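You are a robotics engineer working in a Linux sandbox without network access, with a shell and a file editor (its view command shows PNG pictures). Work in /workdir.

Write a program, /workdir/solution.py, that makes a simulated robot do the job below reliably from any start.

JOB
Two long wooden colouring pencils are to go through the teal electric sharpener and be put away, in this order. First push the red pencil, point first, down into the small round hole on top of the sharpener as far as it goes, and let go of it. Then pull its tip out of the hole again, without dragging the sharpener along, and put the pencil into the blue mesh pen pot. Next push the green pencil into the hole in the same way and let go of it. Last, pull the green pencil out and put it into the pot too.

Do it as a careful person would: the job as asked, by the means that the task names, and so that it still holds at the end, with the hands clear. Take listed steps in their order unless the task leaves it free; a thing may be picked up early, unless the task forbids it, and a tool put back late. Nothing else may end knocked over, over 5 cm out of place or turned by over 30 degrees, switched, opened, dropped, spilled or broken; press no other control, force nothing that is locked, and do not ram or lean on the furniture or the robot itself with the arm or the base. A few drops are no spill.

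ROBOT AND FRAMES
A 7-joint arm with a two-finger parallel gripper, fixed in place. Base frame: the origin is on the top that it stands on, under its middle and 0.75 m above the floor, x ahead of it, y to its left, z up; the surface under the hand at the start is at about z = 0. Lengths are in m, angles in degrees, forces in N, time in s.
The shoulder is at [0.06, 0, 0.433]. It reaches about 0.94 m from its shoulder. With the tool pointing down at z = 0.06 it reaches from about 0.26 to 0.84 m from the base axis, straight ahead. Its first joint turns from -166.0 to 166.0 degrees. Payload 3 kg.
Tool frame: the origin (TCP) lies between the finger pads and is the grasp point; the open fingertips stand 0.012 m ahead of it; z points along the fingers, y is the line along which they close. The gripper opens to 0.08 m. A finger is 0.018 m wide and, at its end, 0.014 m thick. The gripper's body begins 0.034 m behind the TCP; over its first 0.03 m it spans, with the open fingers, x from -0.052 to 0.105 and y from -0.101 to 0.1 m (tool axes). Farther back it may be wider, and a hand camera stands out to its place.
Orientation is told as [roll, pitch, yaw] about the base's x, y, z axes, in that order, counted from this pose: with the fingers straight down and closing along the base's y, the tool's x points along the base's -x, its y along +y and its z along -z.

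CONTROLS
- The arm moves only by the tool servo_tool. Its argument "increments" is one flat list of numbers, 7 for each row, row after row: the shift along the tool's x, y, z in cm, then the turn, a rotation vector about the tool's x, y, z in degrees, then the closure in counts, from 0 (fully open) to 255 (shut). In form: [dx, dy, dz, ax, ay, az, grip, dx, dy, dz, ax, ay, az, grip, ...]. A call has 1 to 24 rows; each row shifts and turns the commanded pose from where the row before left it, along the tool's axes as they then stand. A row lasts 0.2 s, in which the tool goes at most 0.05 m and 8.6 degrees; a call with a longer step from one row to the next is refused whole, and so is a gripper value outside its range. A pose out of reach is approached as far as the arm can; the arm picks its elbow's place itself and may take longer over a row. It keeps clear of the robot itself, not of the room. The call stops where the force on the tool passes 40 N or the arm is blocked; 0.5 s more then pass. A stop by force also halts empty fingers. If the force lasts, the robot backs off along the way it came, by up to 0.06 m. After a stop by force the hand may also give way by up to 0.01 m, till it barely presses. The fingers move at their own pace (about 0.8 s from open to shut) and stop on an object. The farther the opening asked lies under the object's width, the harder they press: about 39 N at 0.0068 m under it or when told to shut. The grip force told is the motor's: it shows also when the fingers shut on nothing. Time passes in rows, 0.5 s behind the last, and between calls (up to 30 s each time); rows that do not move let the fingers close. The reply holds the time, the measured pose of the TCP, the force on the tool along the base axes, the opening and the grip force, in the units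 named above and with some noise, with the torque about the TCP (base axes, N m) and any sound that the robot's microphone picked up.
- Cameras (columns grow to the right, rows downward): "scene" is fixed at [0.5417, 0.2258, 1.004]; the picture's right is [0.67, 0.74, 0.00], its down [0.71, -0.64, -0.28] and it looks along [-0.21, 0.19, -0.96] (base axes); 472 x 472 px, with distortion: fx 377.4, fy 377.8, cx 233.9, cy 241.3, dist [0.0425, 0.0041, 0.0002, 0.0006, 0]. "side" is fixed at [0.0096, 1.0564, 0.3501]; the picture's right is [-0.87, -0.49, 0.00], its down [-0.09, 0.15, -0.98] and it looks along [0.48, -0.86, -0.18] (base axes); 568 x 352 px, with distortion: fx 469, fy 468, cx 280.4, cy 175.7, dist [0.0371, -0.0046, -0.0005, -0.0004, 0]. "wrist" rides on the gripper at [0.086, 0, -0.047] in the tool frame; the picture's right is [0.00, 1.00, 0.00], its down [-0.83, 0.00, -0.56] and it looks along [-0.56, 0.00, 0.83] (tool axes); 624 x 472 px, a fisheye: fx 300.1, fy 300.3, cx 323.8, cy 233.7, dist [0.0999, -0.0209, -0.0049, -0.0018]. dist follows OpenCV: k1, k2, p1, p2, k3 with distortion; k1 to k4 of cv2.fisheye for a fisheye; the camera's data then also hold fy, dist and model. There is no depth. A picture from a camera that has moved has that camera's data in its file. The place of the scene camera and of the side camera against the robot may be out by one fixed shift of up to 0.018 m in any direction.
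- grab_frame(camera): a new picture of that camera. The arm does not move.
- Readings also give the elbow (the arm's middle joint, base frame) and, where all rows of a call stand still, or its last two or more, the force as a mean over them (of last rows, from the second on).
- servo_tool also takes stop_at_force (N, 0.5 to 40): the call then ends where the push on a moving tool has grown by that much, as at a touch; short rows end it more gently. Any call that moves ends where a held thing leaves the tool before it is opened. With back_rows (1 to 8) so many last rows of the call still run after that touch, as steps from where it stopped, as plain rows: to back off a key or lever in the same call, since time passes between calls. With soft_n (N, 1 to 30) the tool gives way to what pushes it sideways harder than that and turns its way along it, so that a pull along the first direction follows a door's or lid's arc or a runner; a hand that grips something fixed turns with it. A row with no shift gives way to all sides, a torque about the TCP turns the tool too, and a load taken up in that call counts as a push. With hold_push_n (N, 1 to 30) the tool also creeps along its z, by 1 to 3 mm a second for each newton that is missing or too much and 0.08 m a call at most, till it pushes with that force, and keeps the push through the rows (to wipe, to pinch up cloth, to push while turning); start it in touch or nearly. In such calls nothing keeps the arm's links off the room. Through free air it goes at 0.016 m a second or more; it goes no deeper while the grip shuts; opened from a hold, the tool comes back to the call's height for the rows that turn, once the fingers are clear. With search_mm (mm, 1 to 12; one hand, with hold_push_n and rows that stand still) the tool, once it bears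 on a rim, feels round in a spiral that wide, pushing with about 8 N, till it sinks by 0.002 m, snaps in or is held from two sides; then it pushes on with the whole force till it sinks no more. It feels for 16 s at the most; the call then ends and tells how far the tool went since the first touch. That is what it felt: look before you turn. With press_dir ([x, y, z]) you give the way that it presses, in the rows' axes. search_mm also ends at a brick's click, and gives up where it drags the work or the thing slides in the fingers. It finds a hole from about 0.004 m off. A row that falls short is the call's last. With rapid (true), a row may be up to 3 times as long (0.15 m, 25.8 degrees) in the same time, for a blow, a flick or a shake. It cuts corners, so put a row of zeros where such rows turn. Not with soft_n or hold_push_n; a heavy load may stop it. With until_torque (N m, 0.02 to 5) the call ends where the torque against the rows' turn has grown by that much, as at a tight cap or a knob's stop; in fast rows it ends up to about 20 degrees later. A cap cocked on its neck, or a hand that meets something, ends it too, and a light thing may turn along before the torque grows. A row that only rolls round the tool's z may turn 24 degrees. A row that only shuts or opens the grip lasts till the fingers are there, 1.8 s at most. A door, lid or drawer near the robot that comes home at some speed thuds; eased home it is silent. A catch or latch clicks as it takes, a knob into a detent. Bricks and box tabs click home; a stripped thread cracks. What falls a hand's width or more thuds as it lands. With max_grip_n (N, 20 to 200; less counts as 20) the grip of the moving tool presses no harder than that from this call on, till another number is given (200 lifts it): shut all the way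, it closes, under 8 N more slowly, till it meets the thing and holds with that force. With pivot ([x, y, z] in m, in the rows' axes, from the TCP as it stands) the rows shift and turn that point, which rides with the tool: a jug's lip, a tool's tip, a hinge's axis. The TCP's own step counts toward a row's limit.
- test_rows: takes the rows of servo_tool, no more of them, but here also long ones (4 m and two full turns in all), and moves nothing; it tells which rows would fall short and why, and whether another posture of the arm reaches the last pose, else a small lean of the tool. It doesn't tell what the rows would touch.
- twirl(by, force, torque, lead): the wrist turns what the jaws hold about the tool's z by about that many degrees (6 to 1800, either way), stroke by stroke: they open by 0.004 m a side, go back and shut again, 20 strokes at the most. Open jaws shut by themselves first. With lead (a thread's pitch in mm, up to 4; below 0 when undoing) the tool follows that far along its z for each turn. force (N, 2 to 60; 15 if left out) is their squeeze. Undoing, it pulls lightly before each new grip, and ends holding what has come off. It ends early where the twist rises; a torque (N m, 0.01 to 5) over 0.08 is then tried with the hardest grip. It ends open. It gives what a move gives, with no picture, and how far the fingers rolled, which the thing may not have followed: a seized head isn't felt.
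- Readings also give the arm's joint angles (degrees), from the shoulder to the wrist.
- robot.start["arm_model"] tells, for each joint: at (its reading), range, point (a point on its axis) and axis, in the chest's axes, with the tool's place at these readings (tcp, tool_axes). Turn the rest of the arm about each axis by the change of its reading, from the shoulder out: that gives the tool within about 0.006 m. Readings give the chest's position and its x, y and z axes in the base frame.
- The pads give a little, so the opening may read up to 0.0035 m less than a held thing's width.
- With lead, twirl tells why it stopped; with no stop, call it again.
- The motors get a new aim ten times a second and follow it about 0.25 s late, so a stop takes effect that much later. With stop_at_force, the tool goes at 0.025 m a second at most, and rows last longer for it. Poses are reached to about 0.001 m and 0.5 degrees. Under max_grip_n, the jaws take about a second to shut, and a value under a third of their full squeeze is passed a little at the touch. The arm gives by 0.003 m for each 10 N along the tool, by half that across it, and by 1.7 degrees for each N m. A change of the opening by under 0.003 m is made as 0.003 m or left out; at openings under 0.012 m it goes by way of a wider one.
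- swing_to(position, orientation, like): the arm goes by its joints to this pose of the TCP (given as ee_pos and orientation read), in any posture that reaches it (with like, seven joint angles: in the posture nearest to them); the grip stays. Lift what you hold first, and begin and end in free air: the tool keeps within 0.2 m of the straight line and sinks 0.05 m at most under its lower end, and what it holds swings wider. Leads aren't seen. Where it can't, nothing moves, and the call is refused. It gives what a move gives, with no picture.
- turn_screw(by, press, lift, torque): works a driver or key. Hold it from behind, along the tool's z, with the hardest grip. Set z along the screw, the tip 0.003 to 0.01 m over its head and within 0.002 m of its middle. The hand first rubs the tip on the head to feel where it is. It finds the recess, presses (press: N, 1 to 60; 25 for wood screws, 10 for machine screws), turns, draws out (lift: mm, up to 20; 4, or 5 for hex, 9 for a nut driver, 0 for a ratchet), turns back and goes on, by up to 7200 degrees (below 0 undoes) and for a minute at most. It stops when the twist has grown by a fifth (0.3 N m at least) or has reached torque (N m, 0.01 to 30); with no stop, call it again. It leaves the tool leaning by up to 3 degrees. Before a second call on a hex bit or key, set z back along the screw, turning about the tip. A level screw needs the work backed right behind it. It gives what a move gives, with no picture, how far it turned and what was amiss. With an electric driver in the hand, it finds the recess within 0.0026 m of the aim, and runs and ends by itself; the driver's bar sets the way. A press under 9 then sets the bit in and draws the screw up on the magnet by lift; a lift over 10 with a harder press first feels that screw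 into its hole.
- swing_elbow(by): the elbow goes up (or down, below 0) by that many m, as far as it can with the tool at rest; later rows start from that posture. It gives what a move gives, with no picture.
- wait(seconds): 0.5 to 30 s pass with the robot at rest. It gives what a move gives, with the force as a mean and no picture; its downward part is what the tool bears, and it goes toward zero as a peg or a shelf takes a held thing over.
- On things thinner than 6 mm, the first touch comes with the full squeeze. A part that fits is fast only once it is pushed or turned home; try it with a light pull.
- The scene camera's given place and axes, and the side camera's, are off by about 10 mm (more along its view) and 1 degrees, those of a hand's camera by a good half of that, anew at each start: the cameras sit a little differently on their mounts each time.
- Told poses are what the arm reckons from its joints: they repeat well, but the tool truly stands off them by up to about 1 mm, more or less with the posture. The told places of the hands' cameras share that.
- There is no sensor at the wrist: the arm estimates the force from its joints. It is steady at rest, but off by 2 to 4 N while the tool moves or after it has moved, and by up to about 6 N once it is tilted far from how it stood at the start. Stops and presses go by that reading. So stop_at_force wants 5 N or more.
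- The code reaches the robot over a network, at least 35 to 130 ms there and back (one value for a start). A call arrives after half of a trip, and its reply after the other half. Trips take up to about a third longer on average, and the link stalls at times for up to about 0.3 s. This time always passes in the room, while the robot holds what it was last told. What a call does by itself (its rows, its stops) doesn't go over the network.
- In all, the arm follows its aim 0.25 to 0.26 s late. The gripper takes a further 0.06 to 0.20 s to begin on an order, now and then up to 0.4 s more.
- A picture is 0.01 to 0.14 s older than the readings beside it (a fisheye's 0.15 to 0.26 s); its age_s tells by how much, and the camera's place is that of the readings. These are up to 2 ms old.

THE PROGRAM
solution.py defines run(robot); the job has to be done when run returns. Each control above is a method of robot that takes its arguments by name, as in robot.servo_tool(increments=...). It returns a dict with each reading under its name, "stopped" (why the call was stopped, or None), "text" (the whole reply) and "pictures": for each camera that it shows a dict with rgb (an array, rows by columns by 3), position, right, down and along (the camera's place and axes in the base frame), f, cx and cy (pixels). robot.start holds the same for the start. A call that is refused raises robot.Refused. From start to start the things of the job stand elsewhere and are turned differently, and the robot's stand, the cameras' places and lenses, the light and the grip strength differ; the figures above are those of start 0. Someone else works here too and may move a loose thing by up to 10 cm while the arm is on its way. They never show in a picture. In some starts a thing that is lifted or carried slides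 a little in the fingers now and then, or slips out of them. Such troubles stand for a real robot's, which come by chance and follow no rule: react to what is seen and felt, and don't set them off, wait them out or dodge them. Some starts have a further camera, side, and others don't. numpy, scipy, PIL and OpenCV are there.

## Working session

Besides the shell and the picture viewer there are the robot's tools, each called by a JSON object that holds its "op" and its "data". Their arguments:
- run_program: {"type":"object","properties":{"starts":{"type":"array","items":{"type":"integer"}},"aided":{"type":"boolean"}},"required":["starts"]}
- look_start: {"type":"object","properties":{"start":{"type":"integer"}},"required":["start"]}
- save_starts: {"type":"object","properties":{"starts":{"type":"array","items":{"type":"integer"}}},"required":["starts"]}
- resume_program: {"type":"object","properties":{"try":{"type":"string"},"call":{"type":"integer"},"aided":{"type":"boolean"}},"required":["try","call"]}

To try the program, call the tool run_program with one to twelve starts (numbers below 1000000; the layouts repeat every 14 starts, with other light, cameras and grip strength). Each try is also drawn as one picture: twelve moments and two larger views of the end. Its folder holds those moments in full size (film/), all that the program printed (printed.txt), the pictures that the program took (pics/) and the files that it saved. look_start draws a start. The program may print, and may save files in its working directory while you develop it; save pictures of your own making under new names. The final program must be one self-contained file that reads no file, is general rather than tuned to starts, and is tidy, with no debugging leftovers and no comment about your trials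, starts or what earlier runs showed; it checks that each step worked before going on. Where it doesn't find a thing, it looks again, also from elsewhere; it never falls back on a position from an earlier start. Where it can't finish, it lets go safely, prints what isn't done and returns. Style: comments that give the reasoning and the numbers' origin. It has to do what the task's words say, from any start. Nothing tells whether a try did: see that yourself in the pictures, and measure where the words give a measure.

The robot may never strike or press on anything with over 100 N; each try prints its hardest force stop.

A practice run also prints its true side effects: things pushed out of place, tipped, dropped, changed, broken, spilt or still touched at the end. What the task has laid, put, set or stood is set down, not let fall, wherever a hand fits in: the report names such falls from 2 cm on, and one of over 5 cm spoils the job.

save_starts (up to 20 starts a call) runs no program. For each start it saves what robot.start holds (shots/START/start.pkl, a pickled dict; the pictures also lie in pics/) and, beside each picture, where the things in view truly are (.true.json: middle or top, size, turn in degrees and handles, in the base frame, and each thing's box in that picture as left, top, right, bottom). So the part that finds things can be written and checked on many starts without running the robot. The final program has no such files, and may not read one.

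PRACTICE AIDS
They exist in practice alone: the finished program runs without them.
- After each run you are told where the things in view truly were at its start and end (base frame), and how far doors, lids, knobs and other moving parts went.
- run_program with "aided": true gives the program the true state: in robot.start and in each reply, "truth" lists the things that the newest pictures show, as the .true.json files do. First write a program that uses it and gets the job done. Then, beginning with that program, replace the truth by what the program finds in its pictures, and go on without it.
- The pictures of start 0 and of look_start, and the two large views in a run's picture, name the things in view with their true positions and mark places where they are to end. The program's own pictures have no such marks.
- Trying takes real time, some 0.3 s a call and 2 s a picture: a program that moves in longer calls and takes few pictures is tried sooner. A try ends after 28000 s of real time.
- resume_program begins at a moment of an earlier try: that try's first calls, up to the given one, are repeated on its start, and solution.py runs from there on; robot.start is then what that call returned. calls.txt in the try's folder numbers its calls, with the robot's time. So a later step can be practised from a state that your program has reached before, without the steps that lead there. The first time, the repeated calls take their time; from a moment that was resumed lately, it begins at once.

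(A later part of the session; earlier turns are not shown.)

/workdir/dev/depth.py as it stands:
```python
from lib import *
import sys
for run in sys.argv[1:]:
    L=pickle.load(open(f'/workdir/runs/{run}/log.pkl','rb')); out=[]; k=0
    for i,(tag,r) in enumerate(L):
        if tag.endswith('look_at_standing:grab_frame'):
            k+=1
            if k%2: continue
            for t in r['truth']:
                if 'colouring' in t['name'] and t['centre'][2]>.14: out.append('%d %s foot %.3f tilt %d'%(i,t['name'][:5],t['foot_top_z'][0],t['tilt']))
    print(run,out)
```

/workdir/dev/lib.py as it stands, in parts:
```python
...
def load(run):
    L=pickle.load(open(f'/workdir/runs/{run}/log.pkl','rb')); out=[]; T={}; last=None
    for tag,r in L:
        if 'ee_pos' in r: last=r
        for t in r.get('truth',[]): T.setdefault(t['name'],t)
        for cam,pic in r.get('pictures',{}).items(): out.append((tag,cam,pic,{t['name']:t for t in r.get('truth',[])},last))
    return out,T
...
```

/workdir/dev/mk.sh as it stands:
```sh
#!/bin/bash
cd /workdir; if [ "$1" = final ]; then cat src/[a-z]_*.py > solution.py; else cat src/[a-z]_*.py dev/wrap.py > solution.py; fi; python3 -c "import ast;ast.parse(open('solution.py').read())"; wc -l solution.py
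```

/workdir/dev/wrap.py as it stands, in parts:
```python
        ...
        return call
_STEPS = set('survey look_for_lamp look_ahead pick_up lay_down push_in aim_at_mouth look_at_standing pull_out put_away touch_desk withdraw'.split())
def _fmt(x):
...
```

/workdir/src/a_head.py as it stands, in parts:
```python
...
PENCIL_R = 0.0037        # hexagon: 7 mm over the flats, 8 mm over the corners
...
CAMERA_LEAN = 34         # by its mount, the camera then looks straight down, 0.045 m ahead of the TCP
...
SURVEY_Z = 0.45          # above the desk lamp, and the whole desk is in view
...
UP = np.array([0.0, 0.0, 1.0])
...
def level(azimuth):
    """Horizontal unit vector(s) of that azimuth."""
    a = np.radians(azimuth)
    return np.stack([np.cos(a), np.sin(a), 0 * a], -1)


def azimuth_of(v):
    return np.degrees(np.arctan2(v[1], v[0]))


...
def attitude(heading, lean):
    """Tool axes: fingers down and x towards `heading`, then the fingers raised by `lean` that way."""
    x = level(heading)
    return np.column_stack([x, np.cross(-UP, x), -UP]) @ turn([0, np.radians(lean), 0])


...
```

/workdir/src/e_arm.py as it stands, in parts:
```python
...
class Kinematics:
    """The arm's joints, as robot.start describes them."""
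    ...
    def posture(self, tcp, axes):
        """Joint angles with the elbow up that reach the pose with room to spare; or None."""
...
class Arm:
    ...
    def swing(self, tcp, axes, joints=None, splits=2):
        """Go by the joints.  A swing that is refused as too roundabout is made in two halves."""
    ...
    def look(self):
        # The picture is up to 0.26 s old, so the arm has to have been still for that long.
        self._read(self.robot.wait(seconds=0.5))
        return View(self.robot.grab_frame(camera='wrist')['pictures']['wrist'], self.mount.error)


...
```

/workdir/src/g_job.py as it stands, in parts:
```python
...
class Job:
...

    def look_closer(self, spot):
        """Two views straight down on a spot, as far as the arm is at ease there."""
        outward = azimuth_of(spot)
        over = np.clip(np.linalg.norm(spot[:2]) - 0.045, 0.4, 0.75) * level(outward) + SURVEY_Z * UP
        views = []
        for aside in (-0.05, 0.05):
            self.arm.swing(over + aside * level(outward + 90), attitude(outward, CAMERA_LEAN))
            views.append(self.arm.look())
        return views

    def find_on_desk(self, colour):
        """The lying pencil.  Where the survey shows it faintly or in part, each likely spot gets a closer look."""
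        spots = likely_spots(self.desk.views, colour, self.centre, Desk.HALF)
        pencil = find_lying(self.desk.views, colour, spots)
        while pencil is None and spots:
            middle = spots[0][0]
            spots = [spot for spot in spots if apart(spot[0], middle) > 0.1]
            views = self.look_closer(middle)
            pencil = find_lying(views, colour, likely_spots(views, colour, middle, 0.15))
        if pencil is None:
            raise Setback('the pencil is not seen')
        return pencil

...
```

{"op": "save_starts", "data": {"starts": [20041,20042,20043,20044,20045,20046,20047,20048,20049,20050,20051,20052,20053,20054,20055,20056,20057,20058,20059,20060]}}

```text
shots/20041: start.pkl, pics/000_scene.true.json, pics/000_wrist.true.json, pics/000_side.true.json
shots/20042: start.pkl, pics/000_scene.true.json, pics/000_wrist.true.json, pics/000_side.true.json
shots/20043: start.pkl, pics/000_scene.true.json, pics/000_wrist.true.json, pics/000_side.true.json
shots/20044: start.pkl, pics/000_scene.true.json, pics/000_wrist.true.json, pics/000_side.true.json
shots/20045: start.pkl, pics/000_scene.true.json, pics/000_wrist.true.json, pics/000_side.true.json
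shots/20046: start.pkl, pics/000_scene.true.json, pics/000_wrist.true.json, pics/000_side.true.json
shots/20047: start.pkl, pics/000_scene.true.json, pics/000_wrist.true.json, pics/000_side.true.json
shots/20048: start.pkl, pics/000_scene.true.json, pics/000_wrist.true.json, pics/000_side.true.json
shots/20049: start.pkl, pics/000_scene.true.json, pics/000_wrist.true.json, pics/000_side.true.json
shots/20050: start.pkl, pics/000_scene.true.json, pics/000_wrist.true.json, pics/000_side.true.json
shots/20051: start.pkl, pics/000_scene.true.json, pics/000_wrist.true.json, pics/000_side.true.json
shots/20052: start.pkl, pics/000_scene.true.json, pics/000_wrist.true.json, pics/000_side.true.json
shots/20053: start.pkl, pics/000_scene.true.json, pics/000_wrist.true.json, pics/000_side.true.json
shots/20054: start.pkl, pics/000_scene.true.json, pics/000_wrist.true.json, pics/000_side.true.json
shots/20055: start.pkl, pics/000_scene.true.json, pics/000_wrist.true.json, pics/000_side.true.json
shots/20056: start.pkl, pics/000_scene.true.json, pics/000_wrist.true.json, pics/000_side.true.json
shots/20057: start.pkl, pics/000_scene.true.json, pics/000_wrist.true.json, pics/000_side.true.json
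shots/20058: start.pkl, pics/000_scene.true.json, pics/000_wrist.true.json, pics/000_side.true.json
shots/20059: start.pkl, pics/000_scene.true.json, pics/000_wrist.true.json, pics/000_side.true.json
shots/20060: start.pkl, pics/000_scene.true.json, pics/000_wrist.true.json, pics/000_side.true.json
```

{"op": "save_starts", "data": {"starts": [20061,20062,20063,20064,20065,20066,20067,20068,20069,20070,20071,20072,20073,20074,20075,20076,20077,20078,20079,20080]}}

```text
shots/20061: start.pkl, pics/000_scene.true.json, pics/000_wrist.true.json, pics/000_side.true.json
shots/20062: start.pkl, pics/000_scene.true.json, pics/000_wrist.true.json, pics/000_side.true.json
shots/20063: start.pkl, pics/000_scene.true.json, pics/000_wrist.true.json, pics/000_side.true.json
shots/20064: start.pkl, pics/000_scene.true.json, pics/000_wrist.true.json, pics/000_side.true.json
shots/20065: start.pkl, pics/000_scene.true.json, pics/000_wrist.true.json, pics/000_side.true.json
shots/20066: start.pkl, pics/000_scene.true.json, pics/000_wrist.true.json, pics/000_side.true.json
shots/20067: start.pkl, pics/000_scene.true.json, pics/000_wrist.true.json, pics/000_side.true.json
shots/20068: start.pkl, pics/000_scene.true.json, pics/000_wrist.true.json, pics/000_side.true.json
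shots/20069: start.pkl, pics/000_scene.true.json, pics/000_wrist.true.json, pics/000_side.true.json
shots/20070: start.pkl, pics/000_scene.true.json, pics/000_wrist.true.json, pics/000_side.true.json
shots/20071: start.pkl, pics/000_scene.true.json, pics/000_wrist.true.json, pics/000_side.true.json
shots/20072: start.pkl, pics/000_scene.true.json, pics/000_wrist.true.json, pics/000_side.true.json
shots/20073: start.pkl, pics/000_scene.true.json, pics/000_wrist.true.json, pics/000_side.true.json
shots/20074: start.pkl, pics/000_scene.true.json, pics/000_wrist.true.json, pics/000_side.true.json
shots/20075: start.pkl, pics/000_scene.true.json, pics/000_wrist.true.json, pics/000_side.true.json
shots/20076: start.pkl, pics/000_scene.true.json, pics/000_wrist.true.json, pics/000_side.true.json
shots/20077: start.pkl, pics/000_scene.true.json, pics/000_wrist.true.json, pics/000_side.true.json
shots/20078: start.pkl, pics/000_scene.true.json, pics/000_wrist.true.json, pics/000_side.true.json
shots/20079: start.pkl, pics/000_scene.true.json, pics/000_wrist.true.json, pics/000_side.true.json
shots/20080: start.pkl, pics/000_scene.true.json, pics/000_wrist.true.json, pics/000_side.true.json
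```

{"op": "save_starts", "data": {"starts": [20081,20082,20083,20084,20085,20086,20087,20088,20089,20090,20091,20092,20093,20094,20095,20096,20097,20098,20099,20100]}}

```text
shots/20081: start.pkl, pics/000_scene.true.json, pics/000_wrist.true.json, pics/000_side.true.json
shots/20082: start.pkl, pics/000_scene.true.json, pics/000_wrist.true.json, pics/000_side.true.json
shots/20083: start.pkl, pics/000_scene.true.json, pics/000_wrist.true.json, pics/000_side.true.json
shots/20084: start.pkl, pics/000_scene.true.json, pics/000_wrist.true.json, pics/000_side.true.json
shots/20085: start.pkl, pics/000_scene.true.json, pics/000_wrist.true.json, pics/000_side.true.json
shots/20086: start.pkl, pics/000_scene.true.json, pics/000_wrist.true.json, pics/000_side.true.json
shots/20087: start.pkl, pics/000_scene.true.json, pics/000_wrist.true.json, pics/000_side.true.json
shots/20088: start.pkl, pics/000_scene.true.json, pics/000_wrist.true.json, pics/000_side.true.json
shots/20089: start.pkl, pics/000_scene.true.json, pics/000_wrist.true.json, pics/000_side.true.json
shots/20090: start.pkl, pics/000_scene.true.json, pics/000_wrist.true.json, pics/000_side.true.json
shots/20091: start.pkl, pics/000_scene.true.json, pics/000_wrist.true.json, pics/000_side.true.json
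shots/20092: start.pkl, pics/000_scene.true.json, pics/000_wrist.true.json, pics/000_side.true.json
shots/20093: start.pkl, pics/000_scene.true.json, pics/000_wrist.true.json, pics/000_side.true.json
shots/20094: start.pkl, pics/000_scene.true.json, pics/000_wrist.true.json, pics/000_side.true.json
shots/20095: start.pkl, pics/000_scene.true.json, pics/000_wrist.true.json, pics/000_side.true.json
shots/20096: start.pkl, pics/000_scene.true.json, pics/000_wrist.true.json, pics/000_side.true.json
shots/20097: start.pkl, pics/000_scene.true.json, pics/000_wrist.true.json, pics/000_side.true.json
shots/20098: start.pkl, pics/000_scene.true.json, pics/000_wrist.true.json, pics/000_side.true.json
shots/20099: start.pkl, pics/000_scene.true.json, pics/000_wrist.true.json, pics/000_side.true.json
shots/20100: start.pkl, pics/000_scene.true.json, pics/000_wrist.true.json, pics/000_side.true.json
```

```bash
cd /workdir/dev && python3 cams.py 14135 16965
```

```text
162
sharp | low 20076:1.36 20057:1.38 14135:1.39 34:1.43 | med 1.58 | high 20085:1.80 20041:1.79 20037:1.77 20091:1.76
noise | low 20029:0.75 20082:0.75 11:0.77 20043:0.77 | med 1.30 | high 20011:2.78 20058:2.68 20052:2.66 20084:2.55
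deskbright | low 20065:135.00 20090:158.00 20032:163.00 47:163.00 | med 197.50 | high 20016:253.00 20100:245.00 20026:243.00 27:242.00
desk_g/r | low 20063:0.77 20002:0.79 20096:0.79 20008:0.79 | med 0.84 | high 7:0.91 20066:0.91 31:0.91 17:0.91
yellow | low 20093:0.62 20017:0.62 20063:0.62 20096:0.63 | med 0.66 | high 20073:0.72 7:0.71 20016:0.71 31:0.70
grey_b/r | low 38:0.76 9890:0.80 20013:0.80 20072:0.80 | med 0.94 | high 7:1.17 20089:1.15 20087:1.11 17:1.11
grey_g | low 23:0.94 20063:0.96 20093:0.96 20008:0.96 | med 1.00 | high 4:1.04 20091:1.04 20013:1.03 50:1.03
14135 [  1.39   2.39 213.     0.83   0.65   0.9    1.  ]
16965 [  1.51   0.85 197.     0.85   0.67   0.88   1.02]
```

{"op": "run_program", "data": {"starts": [14135,16965,20076,20057,20065,20090,20016,20063,20093,20089,20011,20085], "aided": true}}

```text
start 14135: the program ran to its end; ended at 404 s after 253 calls; force stops 0; side effects: none; picture: runs/026_start14135/film.png
truly, at the start (base frame, m): blunt colouring pencil middle [0.569, 0.365, 0.004], turned -135.0 degrees; sharpener's mouth top [0.523, 0.214, 0.08], turned -128.0 degrees; pen pot middle [0.707, 0.373, 0.049], turned 44.0 degrees; colouring pencil middle [0.256, 0.309, 0.004], turned -135.0 degrees; left lamp head middle [0.658, -0.081, 0.332], turned to 0.0 degrees (shut 0.0, open -35.0); felt pen middle [0.462, -0.033, 0.006], turned -51.0 degrees; felt pen middle [0.453, -0.022, 0.006], turned -50.0 degrees; felt pen middle [0.442, -0.014, 0.006], turned -50.0 degrees; rust felt pen cap middle [0.468, 0.025, 0.006], turned -50.0 degrees; salmon felt pen middle [0.423, 0.005, 0.006], turned -50.0 degrees; magenta felt pen cap middle [0.452, 0.047, 0.006], turned -50.0 degrees; rust felt pen middle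 [0.424, -0.012, 0.006], turned -50.0 degrees; raspberry felt pen middle [0.407, 0.027, 0.006], turned -50.0 degrees; magenta felt pen middle [0.408, 0.01, 0.006], turned -50.0 degrees; felt pen middle [0.396, 0.035, 0.006], turned -49.0 degrees; felt pen cap middle [0.409, -0.059, 0.006], turned -50.0 degrees
truly, at the end (base frame, m): blunt colouring pencil middle [0.721, 0.369, 0.074], turned -168.0 degrees; sharpener's mouth top [0.523, 0.214, 0.08], turned -128.0 degrees; pen pot middle [0.707, 0.373, 0.049], turned 44.0 degrees; colouring pencil middle [0.256, 0.309, 0.004], turned -135.0 degrees; electric pencil sharpener middle [0.537, 0.203, 0.059], turned -128.0 degrees; left lamp head middle [0.658, -0.081, 0.332], turned to 0.0 degrees (shut 0.0, open -35.0); shavings tray middle [0.512, 0.222, 0.027], turned -127.0 degrees
truly, parts that move: left lamp head turns from 0 (shut) to -35 (open) degrees: 0 at the start, 0 to 0 on the way, 0 at the end
green pencil: a pose is out of reach
green pencil: a pose is out of reach
green pencil: a pose is out of reach
green pencil: a pose is out of reach
green pencil: a pose is out of reach
green pencil: a pose is out of reach
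green pencil: a pose is out of reach
green pencil: a pose is out of reach
green pencil: a pose is out of reach
green pencil: a pose is out of reach
green pencil: a pose is out of reach
green pencil: a pose is out of reach
Not done: the green pencil has not been through the sharpener.
Not done: the green pencil is not in the pot.
 calls 253

start 16965: the program ran to its end; ended at 342 s after 231 calls; force stops 0; side effects: none; picture: runs/026_start16965/film.png
truly, at the start (base frame, m): blunt colouring pencil middle [0.569, 0.365, 0.004], turned -135.0 degrees; sharpener's mouth top [0.553, 0.265, 0.08], turned -177.0 degrees; pen pot middle [0.558, 0.547, 0.049], turned 138.0 degrees; colouring pencil middle [0.256, 0.309, 0.004], turned -135.0 degrees; left lamp head middle [0.658, -0.081, 0.332], turned to 0.0 degrees (shut 0.0, open -35.0); left lamp switch middle [0.686, -0.085, 0.032], turned to 12.0 degrees (shut -12.0, open 12.0); felt pen middle [0.462, -0.033, 0.006], turned -51.0 degrees; felt pen middle [0.453, -0.022, 0.006], turned -50.0 degrees; left panel lamp plug middle [0.517, -0.385, 0.14], turned -135.0 degrees; felt pen middle [0.442, -0.014, 0.006], turned -50.0 degrees; rust felt pen cap middle [0.468, 0.025, 0.006], turned -50.0 degrees; felt pen cap middle [0.417, -0.069, 0.006], turned -51.0 degrees; rust felt pen middle [0.424, -0.012, 0.006], turned -50.0 degrees; salmon felt pen middle [0.423, 0.005, 0.006], turned -50.0 degrees; felt pen cap middle [0.409, -0.059, 0.006], turned -50.0 degrees; eraser middle [0.559, 0.071, 0.006], turned -110.0 degrees
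truly, at the end (base frame, m): blunt colouring pencil middle [0.554, 0.56, 0.073], turned 47.0 degrees; sharpener's mouth top [0.553, 0.265, 0.08], turned -177.0 degrees; pen pot middle [0.558, 0.547, 0.049], turned 138.0 degrees; colouring pencil middle [0.543, 0.558, 0.077], turned 24.0 degrees; left lamp head middle [0.658, -0.081, 0.332], turned to 0.0 degrees (shut 0.0, open -35.0); electric pencil sharpener middle [0.554, 0.247, 0.059], turned -177.0 degrees; shavings tray middle [0.552, 0.278, 0.027], turned -177.0 degrees
truly, parts that move: left lamp head turns from 0 (shut) to -35 (open) degrees: 0 at the start, 0 to 0 on the way, 0 at the end; left lamp switch turns from -12 (shut) to 12 (open) degrees: 12 at the start, 12 to 12 on the way, 12 at the end; left table drawer slides from 0 (shut) to 320 (open) mm: 0 at the start, 0 to 0 on the way, 0 at the end
Both pencils have been through the sharpener and stand in the pot.
 calls 231

start 20076: the program ran to its end; ended at 259 s after 169 calls; force stops 0; side effects: none; picture: runs/026_start20076/film.png
truly, at the start (base frame, m): blunt colouring pencil middle [0.569, 0.365, 0.004], turned -135.0 degrees; sharpener's mouth top [0.472, 0.18, 0.08], turned -135.0 degrees; pen pot middle [0.612, 0.579, 0.049], turned -166.0 degrees; colouring pencil middle [0.256, 0.309, 0.004], turned -135.0 degrees; left lamp head middle [0.658, -0.081, 0.332], turned to 0.0 degrees (shut 0.0, open -35.0); felt pen middle [0.462, -0.033, 0.006], turned -51.0 degrees; felt pen middle [0.453, -0.022, 0.006], turned -50.0 degrees; felt pen middle [0.442, -0.014, 0.006], turned -50.0 degrees; rust felt pen cap middle [0.468, 0.025, 0.006], turned -50.0 degrees; rust felt pen middle [0.424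, -0.012, 0.006], turned -50.0 degrees; salmon felt pen middle [0.423, 0.005, 0.006], turned -50.0 degrees; felt pen cap middle [0.417, -0.069, 0.006], turned -51.0 degrees; felt pen cap middle [0.409, -0.059, 0.006], turned -50.0 degrees; felt pen cap middle [0.398, -0.051, 0.006], turned -50.0 degrees; electric pencil sharpener middle [0.485, 0.167, 0.059], turned -135.0 degrees; magenta felt pen cap middle [0.452, 0.047, 0.006], turned -50.0 degrees
truly, at the end (base frame, m): blunt colouring pencil middle [0.608, 0.593, 0.073], turned -18.0 degrees; sharpener's mouth top [0.472, 0.18, 0.08], turned -135.0 degrees; pen pot middle [0.612, 0.579, 0.049], turned -166.0 degrees; colouring pencil middle [0.6, 0.592, 0.076], turned 24.0 degrees; left lamp head middle [0.658, -0.081, 0.332], turned to 0.0 degrees (shut 0.0, open -35.0); electric pencil sharpener middle [0.485, 0.167, 0.059], turned -135.0 degrees; shavings tray middle [0.463, 0.189, 0.027], turned -135.0 degrees
truly, parts that move: left lamp head turns from 0 (shut) to -35 (open) degrees: 0 at the start, 0 to 0 on the way, 0 at the end; left table drawer slides from 0 (shut) to 320 (open) mm: 0 at the start, 0 to 0 on the way, 0 at the end
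Both pencils have been through the sharpener and stand in the pot.
 calls 169

start 20057: the program ran to its end; ended at 343 s after 209 calls; force stops 0; side effects: none; picture: runs/026_start20057/film.png
truly, at the start (base frame, m): blunt colouring pencil middle [0.569, 0.365, 0.004], turned -135.0 degrees; sharpener's mouth top [0.522, 0.214, 0.08], turned -128.0 degrees; pen pot middle [0.707, 0.373, 0.049], turned 44.0 degrees; colouring pencil middle [0.256, 0.309, 0.004], turned -135.0 degrees; left lamp head middle [0.658, -0.081, 0.332], turned to 0.0 degrees (shut 0.0, open -35.0); left panel lamp plug middle [0.517, -0.385, 0.14], turned -135.0 degrees; felt pen cap middle [0.417, -0.069, 0.006], turned -51.0 degrees; felt pen cap middle [0.409, -0.059, 0.006], turned -50.0 degrees; felt pen cap middle [0.398, -0.051, 0.006], turned -50.0 degrees; salmon felt pen cap middle [0.379, -0.032, 0.006], turned -50.0 degrees; rust felt pen middle [0.424, -0.012, 0.006], turned -50.0 degrees; raspberry felt pen cap middle [0.363, -0.011, 0.006], turned -50.0 degrees; magenta felt pen middle [0.408, 0.01, 0.006], turned -50.0 degrees; felt pen middle [0.462, -0.033, 0.006], turned -51.0 degrees; felt pen cap middle [0.352, -0.002, 0.006], turned -49.0 degrees; felt pen middle [0.453, -0.022, 0.006], turned -50.0 degrees
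truly, at the end (base frame, m): blunt colouring pencil middle [0.721, 0.37, 0.074], turned -70.0 degrees; sharpener's mouth top [0.522, 0.214, 0.08], turned -128.0 degrees; pen pot middle [0.707, 0.374, 0.049], turned 44.0 degrees; colouring pencil middle [0.719, 0.362, 0.076], turned -136.0 degrees; left lamp head middle [0.658, -0.081, 0.332], turned to 0.0 degrees (shut 0.0, open -35.0); electric pencil sharpener middle [0.537, 0.203, 0.059], turned -128.0 degrees; shavings tray middle [0.512, 0.222, 0.027], turned -127.0 degrees
truly, parts that move: left lamp head turns from 0 (shut) to -35 (open) degrees: 0 at the start, 0 to 0 on the way, 0 at the end; left table drawer slides from 0 (shut) to 320 (open) mm: 0 at the start, 0 to 0 on the way, 0 at the end
Both pencils have been through the sharpener and stand in the pot.
 calls 209

start 20065: the program ran to its end; ended at 332 s after 209 calls; force stops 0; side effects: none; picture: runs/026_start20065/film.png
truly, at the start (base frame, m): blunt colouring pencil middle [0.604, 0.4, 0.004], turned -135.0 degrees; sharpener's mouth top [0.549, 0.251, 0.08], turned 126.0 degrees; pen pot middle [0.641, 0.609, 0.049], turned -174.0 degrees; colouring pencil middle [0.292, 0.345, 0.004], turned -135.0 degrees; left lamp head middle [0.694, -0.045, 0.332], turned to 0.0 degrees (shut 0.0, open -35.0); electric pencil sharpener middle [0.535, 0.24, 0.059], turned 126.0 degrees; magenta felt pen cap middle [0.487, 0.082, 0.006], turned -50.0 degrees; rust felt pen cap middle [0.504, 0.061, 0.006], turned -50.0 degrees; eraser middle [0.594, 0.106, 0.006], turned -110.0 degrees; raspberry felt pen middle [0.442, 0.062, 0.006], turned -50.0 degrees; salmon felt pen middle [0.458, 0.04, 0.006], turned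 -50.0 degrees; shavings tray middle [0.56, 0.259, 0.027], turned 126.0 degrees; felt pen middle [0.432, 0.071, 0.006], turned -49.0 degrees; felt pen middle [0.478, 0.022, 0.006], turned -50.0 degrees; felt pen middle [0.489, 0.013, 0.006], turned -50.0 degrees; felt pen cap middle [0.427, 0.142, 0.006], turned -49.0 degrees
truly, at the end (base frame, m): blunt colouring pencil middle [0.64, 0.623, 0.073], turned 63.0 degrees; sharpener's mouth top [0.549, 0.251, 0.08], turned 126.0 degrees; pen pot middle [0.642, 0.609, 0.049], turned -174.0 degrees; colouring pencil middle [0.632, 0.623, 0.076], turned 121.0 degrees; left lamp head middle [0.694, -0.045, 0.332], turned to 0.0 degrees (shut 0.0, open -35.0); electric pencil sharpener middle [0.535, 0.24, 0.059], turned 126.0 degrees; shavings tray middle [0.56, 0.259, 0.027], turned 126.0 degrees
truly, parts that move: left lamp head turns from 0 (shut) to -35 (open) degrees: 0 at the start, 0 to 0 on the way, 0 at the end; left table drawer slides from 0 (shut) to 320 (open) mm: 0 at the start, 0 to 0 on the way, 0 at the end
Both pencils have been through the sharpener and stand in the pot.
 calls 209

start 20090: the program ran to its end; ended at 248 s after 172 calls; force stops 0; side effects: none; picture: runs/026_start20090/film.png
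truly, at the start (base frame, m): blunt colouring pencil middle [0.569, 0.365, 0.004], turned -135.0 degrees; sharpener's mouth top [0.473, 0.18, 0.08], turned -135.0 degrees; pen pot middle [0.612, 0.579, 0.049], turned -166.0 degrees; colouring pencil middle [0.256, 0.309, 0.004], turned -135.0 degrees; electric pencil sharpener middle [0.485, 0.167, 0.059], turned -135.0 degrees; shavings tray middle [0.463, 0.189, 0.027], turned -135.0 degrees; felt pen middle [0.297, 0.136, 0.006], turned -48.0 degrees; felt pen cap middle [0.392, 0.107, 0.006], turned -49.0 degrees; wine felt pen middle [0.306, 0.125, 0.006], turned 42.0 degrees; felt pen middle [0.317, 0.116, 0.006], turned -48.0 degrees
truly, at the end (base frame, m): blunt colouring pencil middle [0.608, 0.593, 0.074], turned 15.0 degrees; sharpener's mouth top [0.473, 0.18, 0.08], turned -135.0 degrees; pen pot middle [0.612, 0.579, 0.049], turned -166.0 degrees; colouring pencil middle [0.598, 0.592, 0.077], turned 8.0 degrees; left lamp head middle [0.658, -0.081, 0.332], turned to 0.0 degrees (shut 0.0, open -35.0); electric pencil sharpener middle [0.485, 0.167, 0.059], turned -135.0 degrees; shavings tray middle [0.463, 0.189, 0.027], turned -135.0 degrees
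truly, parts that move: left lamp head turns from 0 (shut) to -35 (open) degrees: 0 at the start, 0 to 0 on the way, 0 at the end; left table drawer slides from 0 (shut) to 320 (open) mm: 0 at the start, 0 to 0 on the way, 0 at the end
Both pencils have been through the sharpener and stand in the pot.
 calls 172

start 20016: the program ran to its end; ended at 323 s after 209 calls; force stops 0; side effects: none; picture: runs/026_start20016/film.png
truly, at the start (base frame, m): blunt colouring pencil middle [0.604, 0.4, 0.004], turned -135.0 degrees; sharpener's mouth top [0.597, 0.278, 0.08], turned 40.0 degrees; pen pot middle [0.795, 0.34, 0.049], turned -139.0 degrees; colouring pencil middle [0.292, 0.345, 0.004], turned -135.0 degrees
truly, at the end (base frame, m): blunt colouring pencil middle [0.809, 0.339, 0.074], turned 126.0 degrees; sharpener's mouth top [0.597, 0.278, 0.08], turned 40.0 degrees; pen pot middle [0.795, 0.34, 0.049], turned -139.0 degrees; colouring pencil middle [0.807, 0.331, 0.075], turned 126.0 degrees; left lamp head middle [0.694, -0.045, 0.332], turned to 0.0 degrees (shut 0.0, open -35.0); electric pencil sharpener middle [0.586, 0.292, 0.059], turned 40.0 degrees; shavings tray middle [0.606, 0.268, 0.027], turned 40.0 degrees; eraser middle [0.594, 0.106, 0.006], turned -110.0 degrees
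truly, parts that move: left lamp head turns from 0 (shut) to -35 (open) degrees: 0 at the start, 0 to 0 on the way, 0 at the end; left table drawer slides from 0 (shut) to 320 (open) mm: 0 at the start, 0 to 0 on the way, 0 at the end; left lamp switch turns from -12 (shut) to 12 (open) degrees: 12 at the start, 12 to 12 on the way, 12 at the end
Both pencils have been through the sharpener and stand in the pot.
 calls 209

start 20063: the program ran to its end; ended at 250 s after 179 calls; force stops 0; side effects: none; picture: runs/026_start20063/film.png
truly, at the start (base frame, m): blunt colouring pencil middle [0.604, 0.329, 0.004], turned -135.0 degrees; sharpener's mouth top [0.495, 0.14, 0.08], turned -87.0 degrees; pen pot middle [0.518, 0.547, 0.049], turned 9.0 degrees; colouring pencil middle [0.292, 0.274, 0.004], turned -135.0 degrees; electric pencil sharpener middle [0.513, 0.141, 0.059], turned -87.0 degrees; shavings tray middle [0.482, 0.139, 0.027], turned -87.0 degrees; felt pen middle [0.333, 0.101, 0.006], turned -48.0 degrees; wine felt pen middle [0.341, 0.09, 0.006], turned 42.0 degrees; felt pen middle [0.352, 0.081, 0.006], turned -48.0 degrees; felt pen middle [0.362, 0.071, 0.006], turned -48.0 degrees; left table drawer middle [0.38, 0.256, -0.095], slid to 0.0 (shut 0.0, open 0.32); felt pen middle [0.372, 0.059, 0.006], turned -48.0 degrees; felt pen cap middle [0.428, 0.071, 0.006], turned -49.0 degrees
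truly, at the end (base frame, m): blunt colouring pencil middle [0.519, 0.562, 0.074], turned 36.0 degrees; sharpener's mouth top [0.495, 0.14, 0.08], turned -87.0 degrees; pen pot middle [0.519, 0.547, 0.049], turned 9.0 degrees; colouring pencil middle [0.507, 0.56, 0.077], turned 39.0 degrees; electric pencil sharpener middle [0.513, 0.141, 0.059], turned -87.0 degrees; left lamp head middle [0.694, -0.116, 0.332], turned to 0.0 degrees (shut 0.0, open -35.0); shavings tray middle [0.482, 0.139, 0.027], turned -87.0 degrees
truly, parts that move: left table drawer slides from 0 (shut) to 320 (open) mm: 0 at the start, 0 to 0 on the way, 0 at the end; left lamp head turns from 0 (shut) to -35 (open) degrees: 0 at the start, 0 to 0 on the way, 0 at the end
Both pencils have been through the sharpener and stand in the pot.
 calls 179

start 20093: the program ran to its end; ended at 324 s after 211 calls; force stops 0; side effects: none; picture: runs/026_start20093/film.png
truly, at the start (base frame, m): blunt colouring pencil middle [0.604, 0.4, 0.004], turned -135.0 degrees; sharpener's mouth top [0.549, 0.251, 0.08], turned 126.0 degrees; pen pot middle [0.641, 0.609, 0.049], turned -174.0 degrees; colouring pencil middle [0.292, 0.345, 0.004], turned -135.0 degrees
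truly, at the end (base frame, m): blunt colouring pencil middle [0.641, 0.624, 0.074], turned -42.0 degrees; sharpener's mouth top [0.549, 0.251, 0.08], turned 126.0 degrees; pen pot middle [0.641, 0.609, 0.049], turned -174.0 degrees; colouring pencil middle [0.631, 0.621, 0.076], turned 11.0 degrees; left lamp head middle [0.694, -0.045, 0.332], turned to 0.0 degrees (shut 0.0, open -35.0); electric pencil sharpener middle [0.535, 0.24, 0.059], turned 126.0 degrees; shavings tray middle [0.56, 0.259, 0.027], turned 126.0 degrees
truly, parts that move: left lamp head turns from 0 (shut) to -35 (open) degrees: 0 at the start, 0 to 0 on the way, 0 at the end; left table drawer slides from 0 (shut) to 320 (open) mm: 0 at the start, 0 to 0 on the way, 0 at the end
Both pencils have been through the sharpener and stand in the pot.
 calls 211

start 20089: the program ran to its end; ended at 404 s after 228 calls; force stops 0; side effects: none; picture: runs/026_start20089/film.png
truly, at the start (base frame, m): blunt colouring pencil middle [0.604, 0.4, 0.004], turned -135.0 degrees; sharpener's mouth top [0.561, 0.254, 0.08], turned -1.0 degrees; pen pot middle [0.492, 0.6, 0.049], turned -59.0 degrees; colouring pencil middle [0.292, 0.345, 0.004], turned -135.0 degrees
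truly, at the end (base frame, m): blunt colouring pencil middle [0.486, 0.612, 0.074], turned 47.0 degrees; sharpener's mouth top [0.561, 0.254, 0.08], turned -1.0 degrees; pen pot middle [0.492, 0.6, 0.049], turned -59.0 degrees; colouring pencil middle [0.474, 0.607, 0.077], turned 27.0 degrees; electric pencil sharpener middle [0.561, 0.272, 0.059], turned -1.0 degrees; left lamp head middle [0.694, -0.045, 0.332], turned to 0.0 degrees (shut 0.0, open -35.0); shavings tray middle [0.561, 0.241, 0.027], turned -1.0 degrees
truly, parts that move: left lamp head turns from 0 (shut) to -35 (open) degrees: 0 at the start, 0 to 0 on the way, 0 at the end; left table drawer slides from 0 (shut) to 320 (open) mm: 0 at the start, 0 to 0 on the way, 0 at the end
Both pencils have been through the sharpener and stand in the pot.
 calls 227

start 20011: the program ran to its end; ended at 339 s after 210 calls; force stops 0; side effects: none; picture: runs/026_start20011/film.png
truly, at the start (base frame, m): blunt colouring pencil middle [0.604, 0.329, 0.004], turned -135.0 degrees; sharpener's mouth top [0.575, 0.174, 0.08], turned -9.0 degrees; pen pot middle [0.486, 0.533, 0.049], turned 61.0 degrees; colouring pencil middle [0.292, 0.274, 0.004], turned -135.0 degrees
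truly, at the end (base frame, m): blunt colouring pencil middle [0.487, 0.548, 0.074], turned 113.0 degrees; sharpener's mouth top [0.575, 0.174, 0.08], turned -9.0 degrees; pen pot middle [0.486, 0.533, 0.049], turned 61.0 degrees; colouring pencil middle [0.476, 0.546, 0.076], turned -23.0 degrees; electric pencil sharpener middle [0.577, 0.192, 0.059], turned -9.0 degrees; left lamp head middle [0.694, -0.116, 0.332], turned to 0.0 degrees (shut 0.0, open -35.0); shavings tray middle [0.573, 0.161, 0.027], turned -9.0 degrees
truly, parts that move: left lamp head turns from 0 (shut) to -35 (open) degrees: 0 at the start, 0 to 0 on the way, 0 at the end
Both pencils have been through the sharpener and stand in the pot.
 calls 209

start 20085: the program ran to its end; ended at 337 s after 209 calls; force stops 1, the hardest at 40 N; side effects: none; picture: runs/026_start20085/film.png
truly, at the start (base frame, m): blunt colouring pencil middle [0.569, 0.365, 0.004], turned -135.0 degrees; sharpener's mouth top [0.522, 0.214, 0.08], turned -128.0 degrees; pen pot middle [0.707, 0.373, 0.049], turned 44.0 degrees; colouring pencil middle [0.256, 0.309, 0.004], turned -135.0 degrees; left lamp head middle [0.658, -0.081, 0.332], turned to 0.0 degrees (shut 0.0, open -35.0); left panel lamp plug middle [0.517, -0.385, 0.14], turned -135.0 degrees; felt pen cap middle [0.417, -0.069, 0.006], turned -51.0 degrees; felt pen cap middle [0.409, -0.059, 0.006], turned -50.0 degrees; felt pen middle [0.462, -0.033, 0.006], turned -51.0 degrees; felt pen cap middle [0.398, -0.051, 0.006], turned -50.0 degrees; felt pen middle [0.453, -0.022, 0.006], turned -50.0 degrees; felt pen middle [0.442, -0.014, 0.006], turned -50.0 degrees; rust felt pen middle [0.424, -0.012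, 0.006], turned -50.0 degrees; salmon felt pen cap middle [0.379, -0.032, 0.006], turned -50.0 degrees; salmon felt pen middle [0.423, 0.005, 0.006], turned -50.0 degrees; magenta felt pen middle [0.408, 0.01, 0.006], turned -50.0 degrees
truly, at the end (base frame, m): blunt colouring pencil middle [0.721, 0.372, 0.074], turned -98.0 degrees; sharpener's mouth top [0.522, 0.214, 0.08], turned -128.0 degrees; pen pot middle [0.707, 0.374, 0.049], turned 44.0 degrees; colouring pencil middle [0.72, 0.364, 0.076], turned -117.0 degrees; left lamp head middle [0.658, -0.081, 0.332], turned to 0.0 degrees (shut 0.0, open -35.0); electric pencil sharpener middle [0.537, 0.203, 0.059], turned -128.0 degrees; shavings tray middle [0.512, 0.222, 0.027], turned -127.0 degrees
truly, parts that move: left lamp head turns from 0 (shut) to -35 (open) degrees: 0 at the start, 0 to 0 on the way, 0 at the end; left table drawer slides from 0 (shut) to 320 (open) mm: 0 at the start, 0 to 0 on the way, 0 at the end
Both pencils have been through the sharpener and stand in the pot.
 calls 209
```

```bash
cd /workdir/dev && python3 - <<'E'
from lib import *
L=pickle.load(open('/workdir/runs/026_start14135/log.pkl','rb')); K=Kinematics(L[0][1])
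rs=np.arange(0.2,0.96,0.05); print('     ',' '.join('%.2f'%r for r in rs))
for off in (0,45,-45,90,-90,135,-135,180):
    row=[]
    for r in rs:
        ok=True
        for az in (10,50,80):
            for aside in (-0.05,0.05):
                h=az+off; tcp=r*level(az)-0.045*level(h)+aside*level(h+90)+SURVEY_Z*UP
                ok&=K.posture(tcp,attitude(h,34)) is not None
        row.append('  ok' if ok else '   .')
    print('%5d'%off,' '.join(row))
E
python3 depth.py $(cd ../runs; ls -d 026_*) | grep -o "foot [0-9.]*" | sort | uniq -c; grep -h "passed its limit" ../runs/026_*/out.txt | cut -c1-150; grep -c . ../runs/026_start20089/out.txt; grep -E "choose|lay_down:swing" ../runs/026_start20089/out.txt | cut -c1-110
```

```text
      0.20 0.25 0.30 0.35 0.40 0.45 0.50 0.55 0.60 0.65 0.70 0.75 0.80 0.85 0.90 0.95
    0    .    .    .    .    .    .   ok   ok   ok   ok   ok   ok   ok   ok   ok    .
   45    .    .    .    .    .    .   ok   ok   ok    .    .    .    .    .    .    .
  -45    .    .    .    .    .   ok   ok   ok   ok   ok   ok   ok   ok    .    .    .
   90    .    .   ok   ok   ok   ok   ok   ok   ok   ok   ok    .    .    .    .    .
  -90   ok   ok   ok   ok   ok   ok   ok   ok   ok   ok   ok    .    .    .    .    .
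  135   ok   ok   ok   ok   ok   ok   ok   ok   ok    .    .    .    .    .    .    .
 -135   ok   ok   ok   ok   ok   ok   ok   ok   ok    .    .    .    .    .    .    .
  180   ok   ok   ok   ok   ok   ok   ok   ok    .    .    .    .    .    .    .    .
      4 foot 0.080
     19 foot 0.081
  148 pick_up/touch_desk:servo_tool 250.4 [0.292, 0.2741, 0.0141] [0.1, -12.0, 134.7] F [0.3, -0.2, 1.0] w 0.0261 stopped in row 8: the force on the t
245
    > choose  (0.040,-1) 0.1s
    > choose  (0.040,-1) 0.1s
    > choose  ([0.1823 0.2891 0.0138],[[-0.8857  0.4244  0.1883] [ 0.4151  0.9055 -0.0882] [-0.2079  0.     -0
  38 lay_down:swing_to 64.1 [0.1824, 0.289, 0.35] [-0.1, -12.0, -25.4] F [0.7, -0.1, 0.8] w 0.0059  
    > choose  (0.135,1) 0.1s
    > choose  (0.135,1) 0.1s
    > choose  -27.935 0.1s
    > choose  (109.295,14,0) 0.3s
    > choose  (0.135,1) 0.1s
    > choose  (0.135,1) 0.1s
    > choose  -27.946 0.1s
    > choose  (109.295,14,0.017) 0.2s
```

```bash
cd /workdir && python3 - <<'E'
s=open('src/g_job.py').read()
a=s.index('    def look_closer'); b=s.index('    def find_on_desk')
s=s[:a]+'''    def look_closer(self, spot):
        """Two views straight down on a spot."""
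        # By the arm's model this pose is in reach from 0.5 to 0.9 m out with the hand
        # turned outward, and from 0.2 to 0.7 m with the hand turned across the arm.
        outward, distance = azimuth_of(spot), np.clip(np.linalg.norm(spot[:2]), 0.3, 0.88)
        heading = outward if distance > 0.6 else outward - 90
        over = distance * level(outward) - 0.045 * level(heading) + SURVEY_Z * UP
        views = []
        for aside in (-0.05, 0.05):
            self.arm.swing(over + aside * level(heading + 90), attitude(heading, CAMERA_LEAN))
            views.append(self.arm.look())
        return views

'''+s[b:]
open('src/g_job.py','w').write(s)
s=open('dev/wrap.py').read().replace("'survey look_for_lamp","'look_closer survey look_for_lamp"); open('dev/wrap.py','w').write(s)
E
cat > dev/blind.py <<'E'

# ======== development only: the survey never finds a lying pencil, and the wrong spots come first
_fl, _ls = find_lying, likely_spots
_BLIND = True
def find_lying(views, colour, spots):
    return None if len(views) == 3 else _fl(views, colour, spots)
def likely_spots(views, colour, centre, half):
    s = _ls(views, colour, centre, half)
    if len(views) == 3:
        s = [(np.array([0.33, 0.13, PENCIL_R]), 42.5, 0.01, views[0]), (np.array([0.75, 0.15, PENCIL_R]), 42.5, 0.01, views[0])] + s
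    return s
E
dev/mk.sh
```

```text
1296 solution.py
```

{"op": "run_program", "data": {"starts": [14135], "aided": true}}

```text
start 14135: the program ran to its end; ended at 339 s after 212 calls; force stops 0; side effects: none; picture: runs/027_start14135/film.png
truly, at the start (base frame, m): blunt colouring pencil middle [0.569, 0.365, 0.004], turned -135.0 degrees; sharpener's mouth top [0.523, 0.214, 0.08], turned -128.0 degrees; pen pot middle [0.707, 0.373, 0.049], turned 44.0 degrees; colouring pencil middle [0.256, 0.309, 0.004], turned -135.0 degrees; left lamp head middle [0.658, -0.081, 0.332], turned to 0.0 degrees (shut 0.0, open -35.0); felt pen middle [0.462, -0.033, 0.006], turned -51.0 degrees; felt pen middle [0.453, -0.022, 0.006], turned -50.0 degrees; felt pen middle [0.442, -0.014, 0.006], turned -50.0 degrees; rust felt pen cap middle [0.468, 0.025, 0.006], turned -50.0 degrees; salmon felt pen middle [0.423, 0.005, 0.006], turned -50.0 degrees; magenta felt pen cap middle [0.452, 0.047, 0.006], turned -50.0 degrees; rust felt pen middle [0.424, -0.012, 0.006], turned -50.0 degrees; raspberry felt pen middle [0.407, 0.027, 0.006], turned -50.0 degrees; magenta felt pen middle [0.408, 0.01, 0.006], turned -50.0 degrees; felt pen middle [0.396, 0.035, 0.006], turned -49.0 degrees; felt pen cap middle [0.409, -0.059, 0.006], turned -50.0 degrees
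truly, at the end (base frame, m): blunt colouring pencil middle [0.718, 0.364, 0.074], turned -61.0 degrees; sharpener's mouth top [0.523, 0.214, 0.08], turned -128.0 degrees; pen pot middle [0.707, 0.373, 0.049], turned 44.0 degrees; colouring pencil middle [0.724, 0.372, 0.076], turned -96.0 degrees; left lamp head middle [0.658, -0.081, 0.332], turned to 0.0 degrees (shut 0.0, open -35.0); electric pencil sharpener middle [0.537, 0.203, 0.059], turned -128.0 degrees; shavings tray middle [0.512, 0.222, 0.027], turned -127.0 degrees
truly, parts that move: left lamp head turns from 0 (shut) to -35 (open) degrees: 0 at the start, 0 to 0 on the way, 0 at the end
Both pencils have been through the sharpener and stand in the pot.
 calls 212
```

```bash
cd /workdir && grep -E "look_closer:swing|find_lying" runs/*_start14135/out.txt | tail -5 | cut -c1-170; cat src/[a-z]_*.py dev/wrap.py dev/blind.py > solution.py
```

```text
runs/027_start14135/out.txt:    > find_lying ['red'] P(448.4 463.5 3.7 | -0.693 -0.721 -0.000) 0.0s
runs/027_start14135/out.txt:    > find_lying ['green'] None 0.0s
runs/027_start14135/out.txt:  133 pick_up/look_closer:swing_to 224.9 [0.2075, 0.2901, 0.4498] [0.0, 34.1, 137.3] F [-1.7, -2.8, -0.9] w 0.08  
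runs/027_start14135/out.txt:  136 pick_up/look_closer:swing_to 227.4 [0.2762, 0.3631, 0.4503] [0.3, 34.0, 137.3] F [-2.1, -2.1, -1.6] w 0.08  
runs/027_start14135/out.txt:    > find_lying ['green'] P(194.9 372.5 3.7 | 0.708 -0.707 -0.000) 0.0s
```

{"op": "run_program", "data": {"starts": [20076,20085,9890], "aided": true}}

```text
start 20076: the program ran to its end; ended at 285 s after 193 calls; force stops 0; side effects: none; picture: runs/028_start20076/film.png
truly, at the start (base frame, m): blunt colouring pencil middle [0.569, 0.365, 0.004], turned -135.0 degrees; sharpener's mouth top [0.472, 0.18, 0.08], turned -135.0 degrees; pen pot middle [0.612, 0.579, 0.049], turned -166.0 degrees; colouring pencil middle [0.256, 0.309, 0.004], turned -135.0 degrees; left lamp head middle [0.658, -0.081, 0.332], turned to 0.0 degrees (shut 0.0, open -35.0); felt pen middle [0.462, -0.033, 0.006], turned -51.0 degrees; felt pen middle [0.453, -0.022, 0.006], turned -50.0 degrees; felt pen middle [0.442, -0.014, 0.006], turned -50.0 degrees; rust felt pen cap middle [0.468, 0.025, 0.006], turned -50.0 degrees; rust felt pen middle [0.424, -0.012, 0.006], turned -50.0 degrees; salmon felt pen middle [0.423, 0.005, 0.006], turned -50.0 degrees; felt pen cap middle [0.417, -0.069, 0.006], turned -51.0 degrees; felt pen cap middle [0.409, -0.059, 0.006], turned -50.0 degrees; felt pen cap middle [0.398, -0.051, 0.006], turned -50.0 degrees; electric pencil sharpener middle [0.485, 0.167, 0.059], turned -135.0 degrees; magenta felt pen cap middle [0.452, 0.047, 0.006], turned -50.0 degrees
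truly, at the end (base frame, m): blunt colouring pencil middle [0.612, 0.593, 0.073], turned 53.0 degrees; sharpener's mouth top [0.472, 0.18, 0.08], turned -135.0 degrees; pen pot middle [0.612, 0.579, 0.049], turned -166.0 degrees; colouring pencil middle [0.6, 0.593, 0.076], turned 18.0 degrees; left lamp head middle [0.658, -0.081, 0.332], turned to 0.0 degrees (shut 0.0, open -35.0); electric pencil sharpener middle [0.485, 0.167, 0.059], turned -135.0 degrees; shavings tray middle [0.463, 0.189, 0.027], turned -135.0 degrees
truly, parts that move: left lamp head turns from 0 (shut) to -35 (open) degrees: 0 at the start, 0 to 0 on the way, 0 at the end; left table drawer slides from 0 (shut) to 320 (open) mm: 0 at the start, 0 to 0 on the way, 0 at the end
Both pencils have been through the sharpener and stand in the pot.
 calls 193

start 20085: the program ran to its end; ended at 360 s after 230 calls; force stops 0; side effects: none; picture: runs/028_start20085/film.png
truly, at the start (base frame, m): blunt colouring pencil middle [0.569, 0.365, 0.004], turned -135.0 degrees; sharpener's mouth top [0.522, 0.214, 0.08], turned -128.0 degrees; pen pot middle [0.707, 0.373, 0.049], turned 44.0 degrees; colouring pencil middle [0.256, 0.309, 0.004], turned -135.0 degrees; left lamp head middle [0.658, -0.081, 0.332], turned to 0.0 degrees (shut 0.0, open -35.0); left panel lamp plug middle [0.517, -0.385, 0.14], turned -135.0 degrees; felt pen cap middle [0.417, -0.069, 0.006], turned -51.0 degrees; felt pen cap middle [0.409, -0.059, 0.006], turned -50.0 degrees; felt pen middle [0.462, -0.033, 0.006], turned -51.0 degrees; felt pen cap middle [0.398, -0.051, 0.006], turned -50.0 degrees; felt pen middle [0.453, -0.022, 0.006], turned -50.0 degrees; felt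 pen middle [0.442, -0.014, 0.006], turned -50.0 degrees; rust felt pen middle [0.424, -0.012, 0.006], turned -50.0 degrees; salmon felt pen cap middle [0.379, -0.032, 0.006], turned -50.0 degrees; salmon felt pen middle [0.423, 0.005, 0.006], turned -50.0 degrees; magenta felt pen middle [0.408, 0.01, 0.006], turned -50.0 degrees
truly, at the end (base frame, m): blunt colouring pencil middle [0.721, 0.372, 0.074], turned -88.0 degrees; sharpener's mouth top [0.522, 0.214, 0.08], turned -128.0 degrees; pen pot middle [0.707, 0.374, 0.049], turned 44.0 degrees; colouring pencil middle [0.719, 0.364, 0.076], turned -135.0 degrees; left lamp head middle [0.658, -0.081, 0.332], turned to 0.0 degrees (shut 0.0, open -35.0); electric pencil sharpener middle [0.537, 0.203, 0.059], turned -128.0 degrees; shavings tray middle [0.512, 0.222, 0.027], turned -127.0 degrees
truly, parts that move: left lamp head turns from 0 (shut) to -35 (open) degrees: 0 at the start, 0 to 0 on the way, 0 at the end; left table drawer slides from 0 (shut) to 320 (open) mm: 0 at the start, 0 to 0 on the way, 0 at the end
Both pencils have been through the sharpener and stand in the pot.
 calls 230

start 9890: the program ran to its end; ended at 351 s after 242 calls; force stops 0; side effects: none; picture: runs/028_start9890/film.png
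truly, at the start (base frame, m): blunt colouring pencil middle [0.604, 0.329, 0.004], turned -135.0 degrees; sharpener's mouth top [0.596, 0.172, 0.08], turned 134.0 degrees; pen pot middle [0.601, 0.57, 0.049], turned 6.0 degrees; colouring pencil middle [0.292, 0.274, 0.004], turned -135.0 degrees
truly, at the end (base frame, m): blunt colouring pencil middle [0.602, 0.584, 0.074], turned -20.0 degrees; sharpener's mouth top [0.596, 0.172, 0.08], turned 134.0 degrees; pen pot middle [0.601, 0.57, 0.049], turned 6.0 degrees; colouring pencil middle [0.593, 0.585, 0.076], turned -35.0 degrees; left lamp head middle [0.694, -0.116, 0.332], turned to 0.0 degrees (shut 0.0, open -35.0); electric pencil sharpener middle [0.583, 0.16, 0.059], turned 134.0 degrees; shavings tray middle [0.605, 0.181, 0.027], turned 134.0 degrees
truly, parts that move: left lamp head turns from 0 (shut) to -35 (open) degrees: 0 at the start, 0 to 0 on the way, 0 at the end; left table drawer slides from 0 (shut) to 320 (open) mm: 0 at the start, 0 to 0 on the way, 0 at the end
Both pencils have been through the sharpener and stand in the pot.
 calls 242
```

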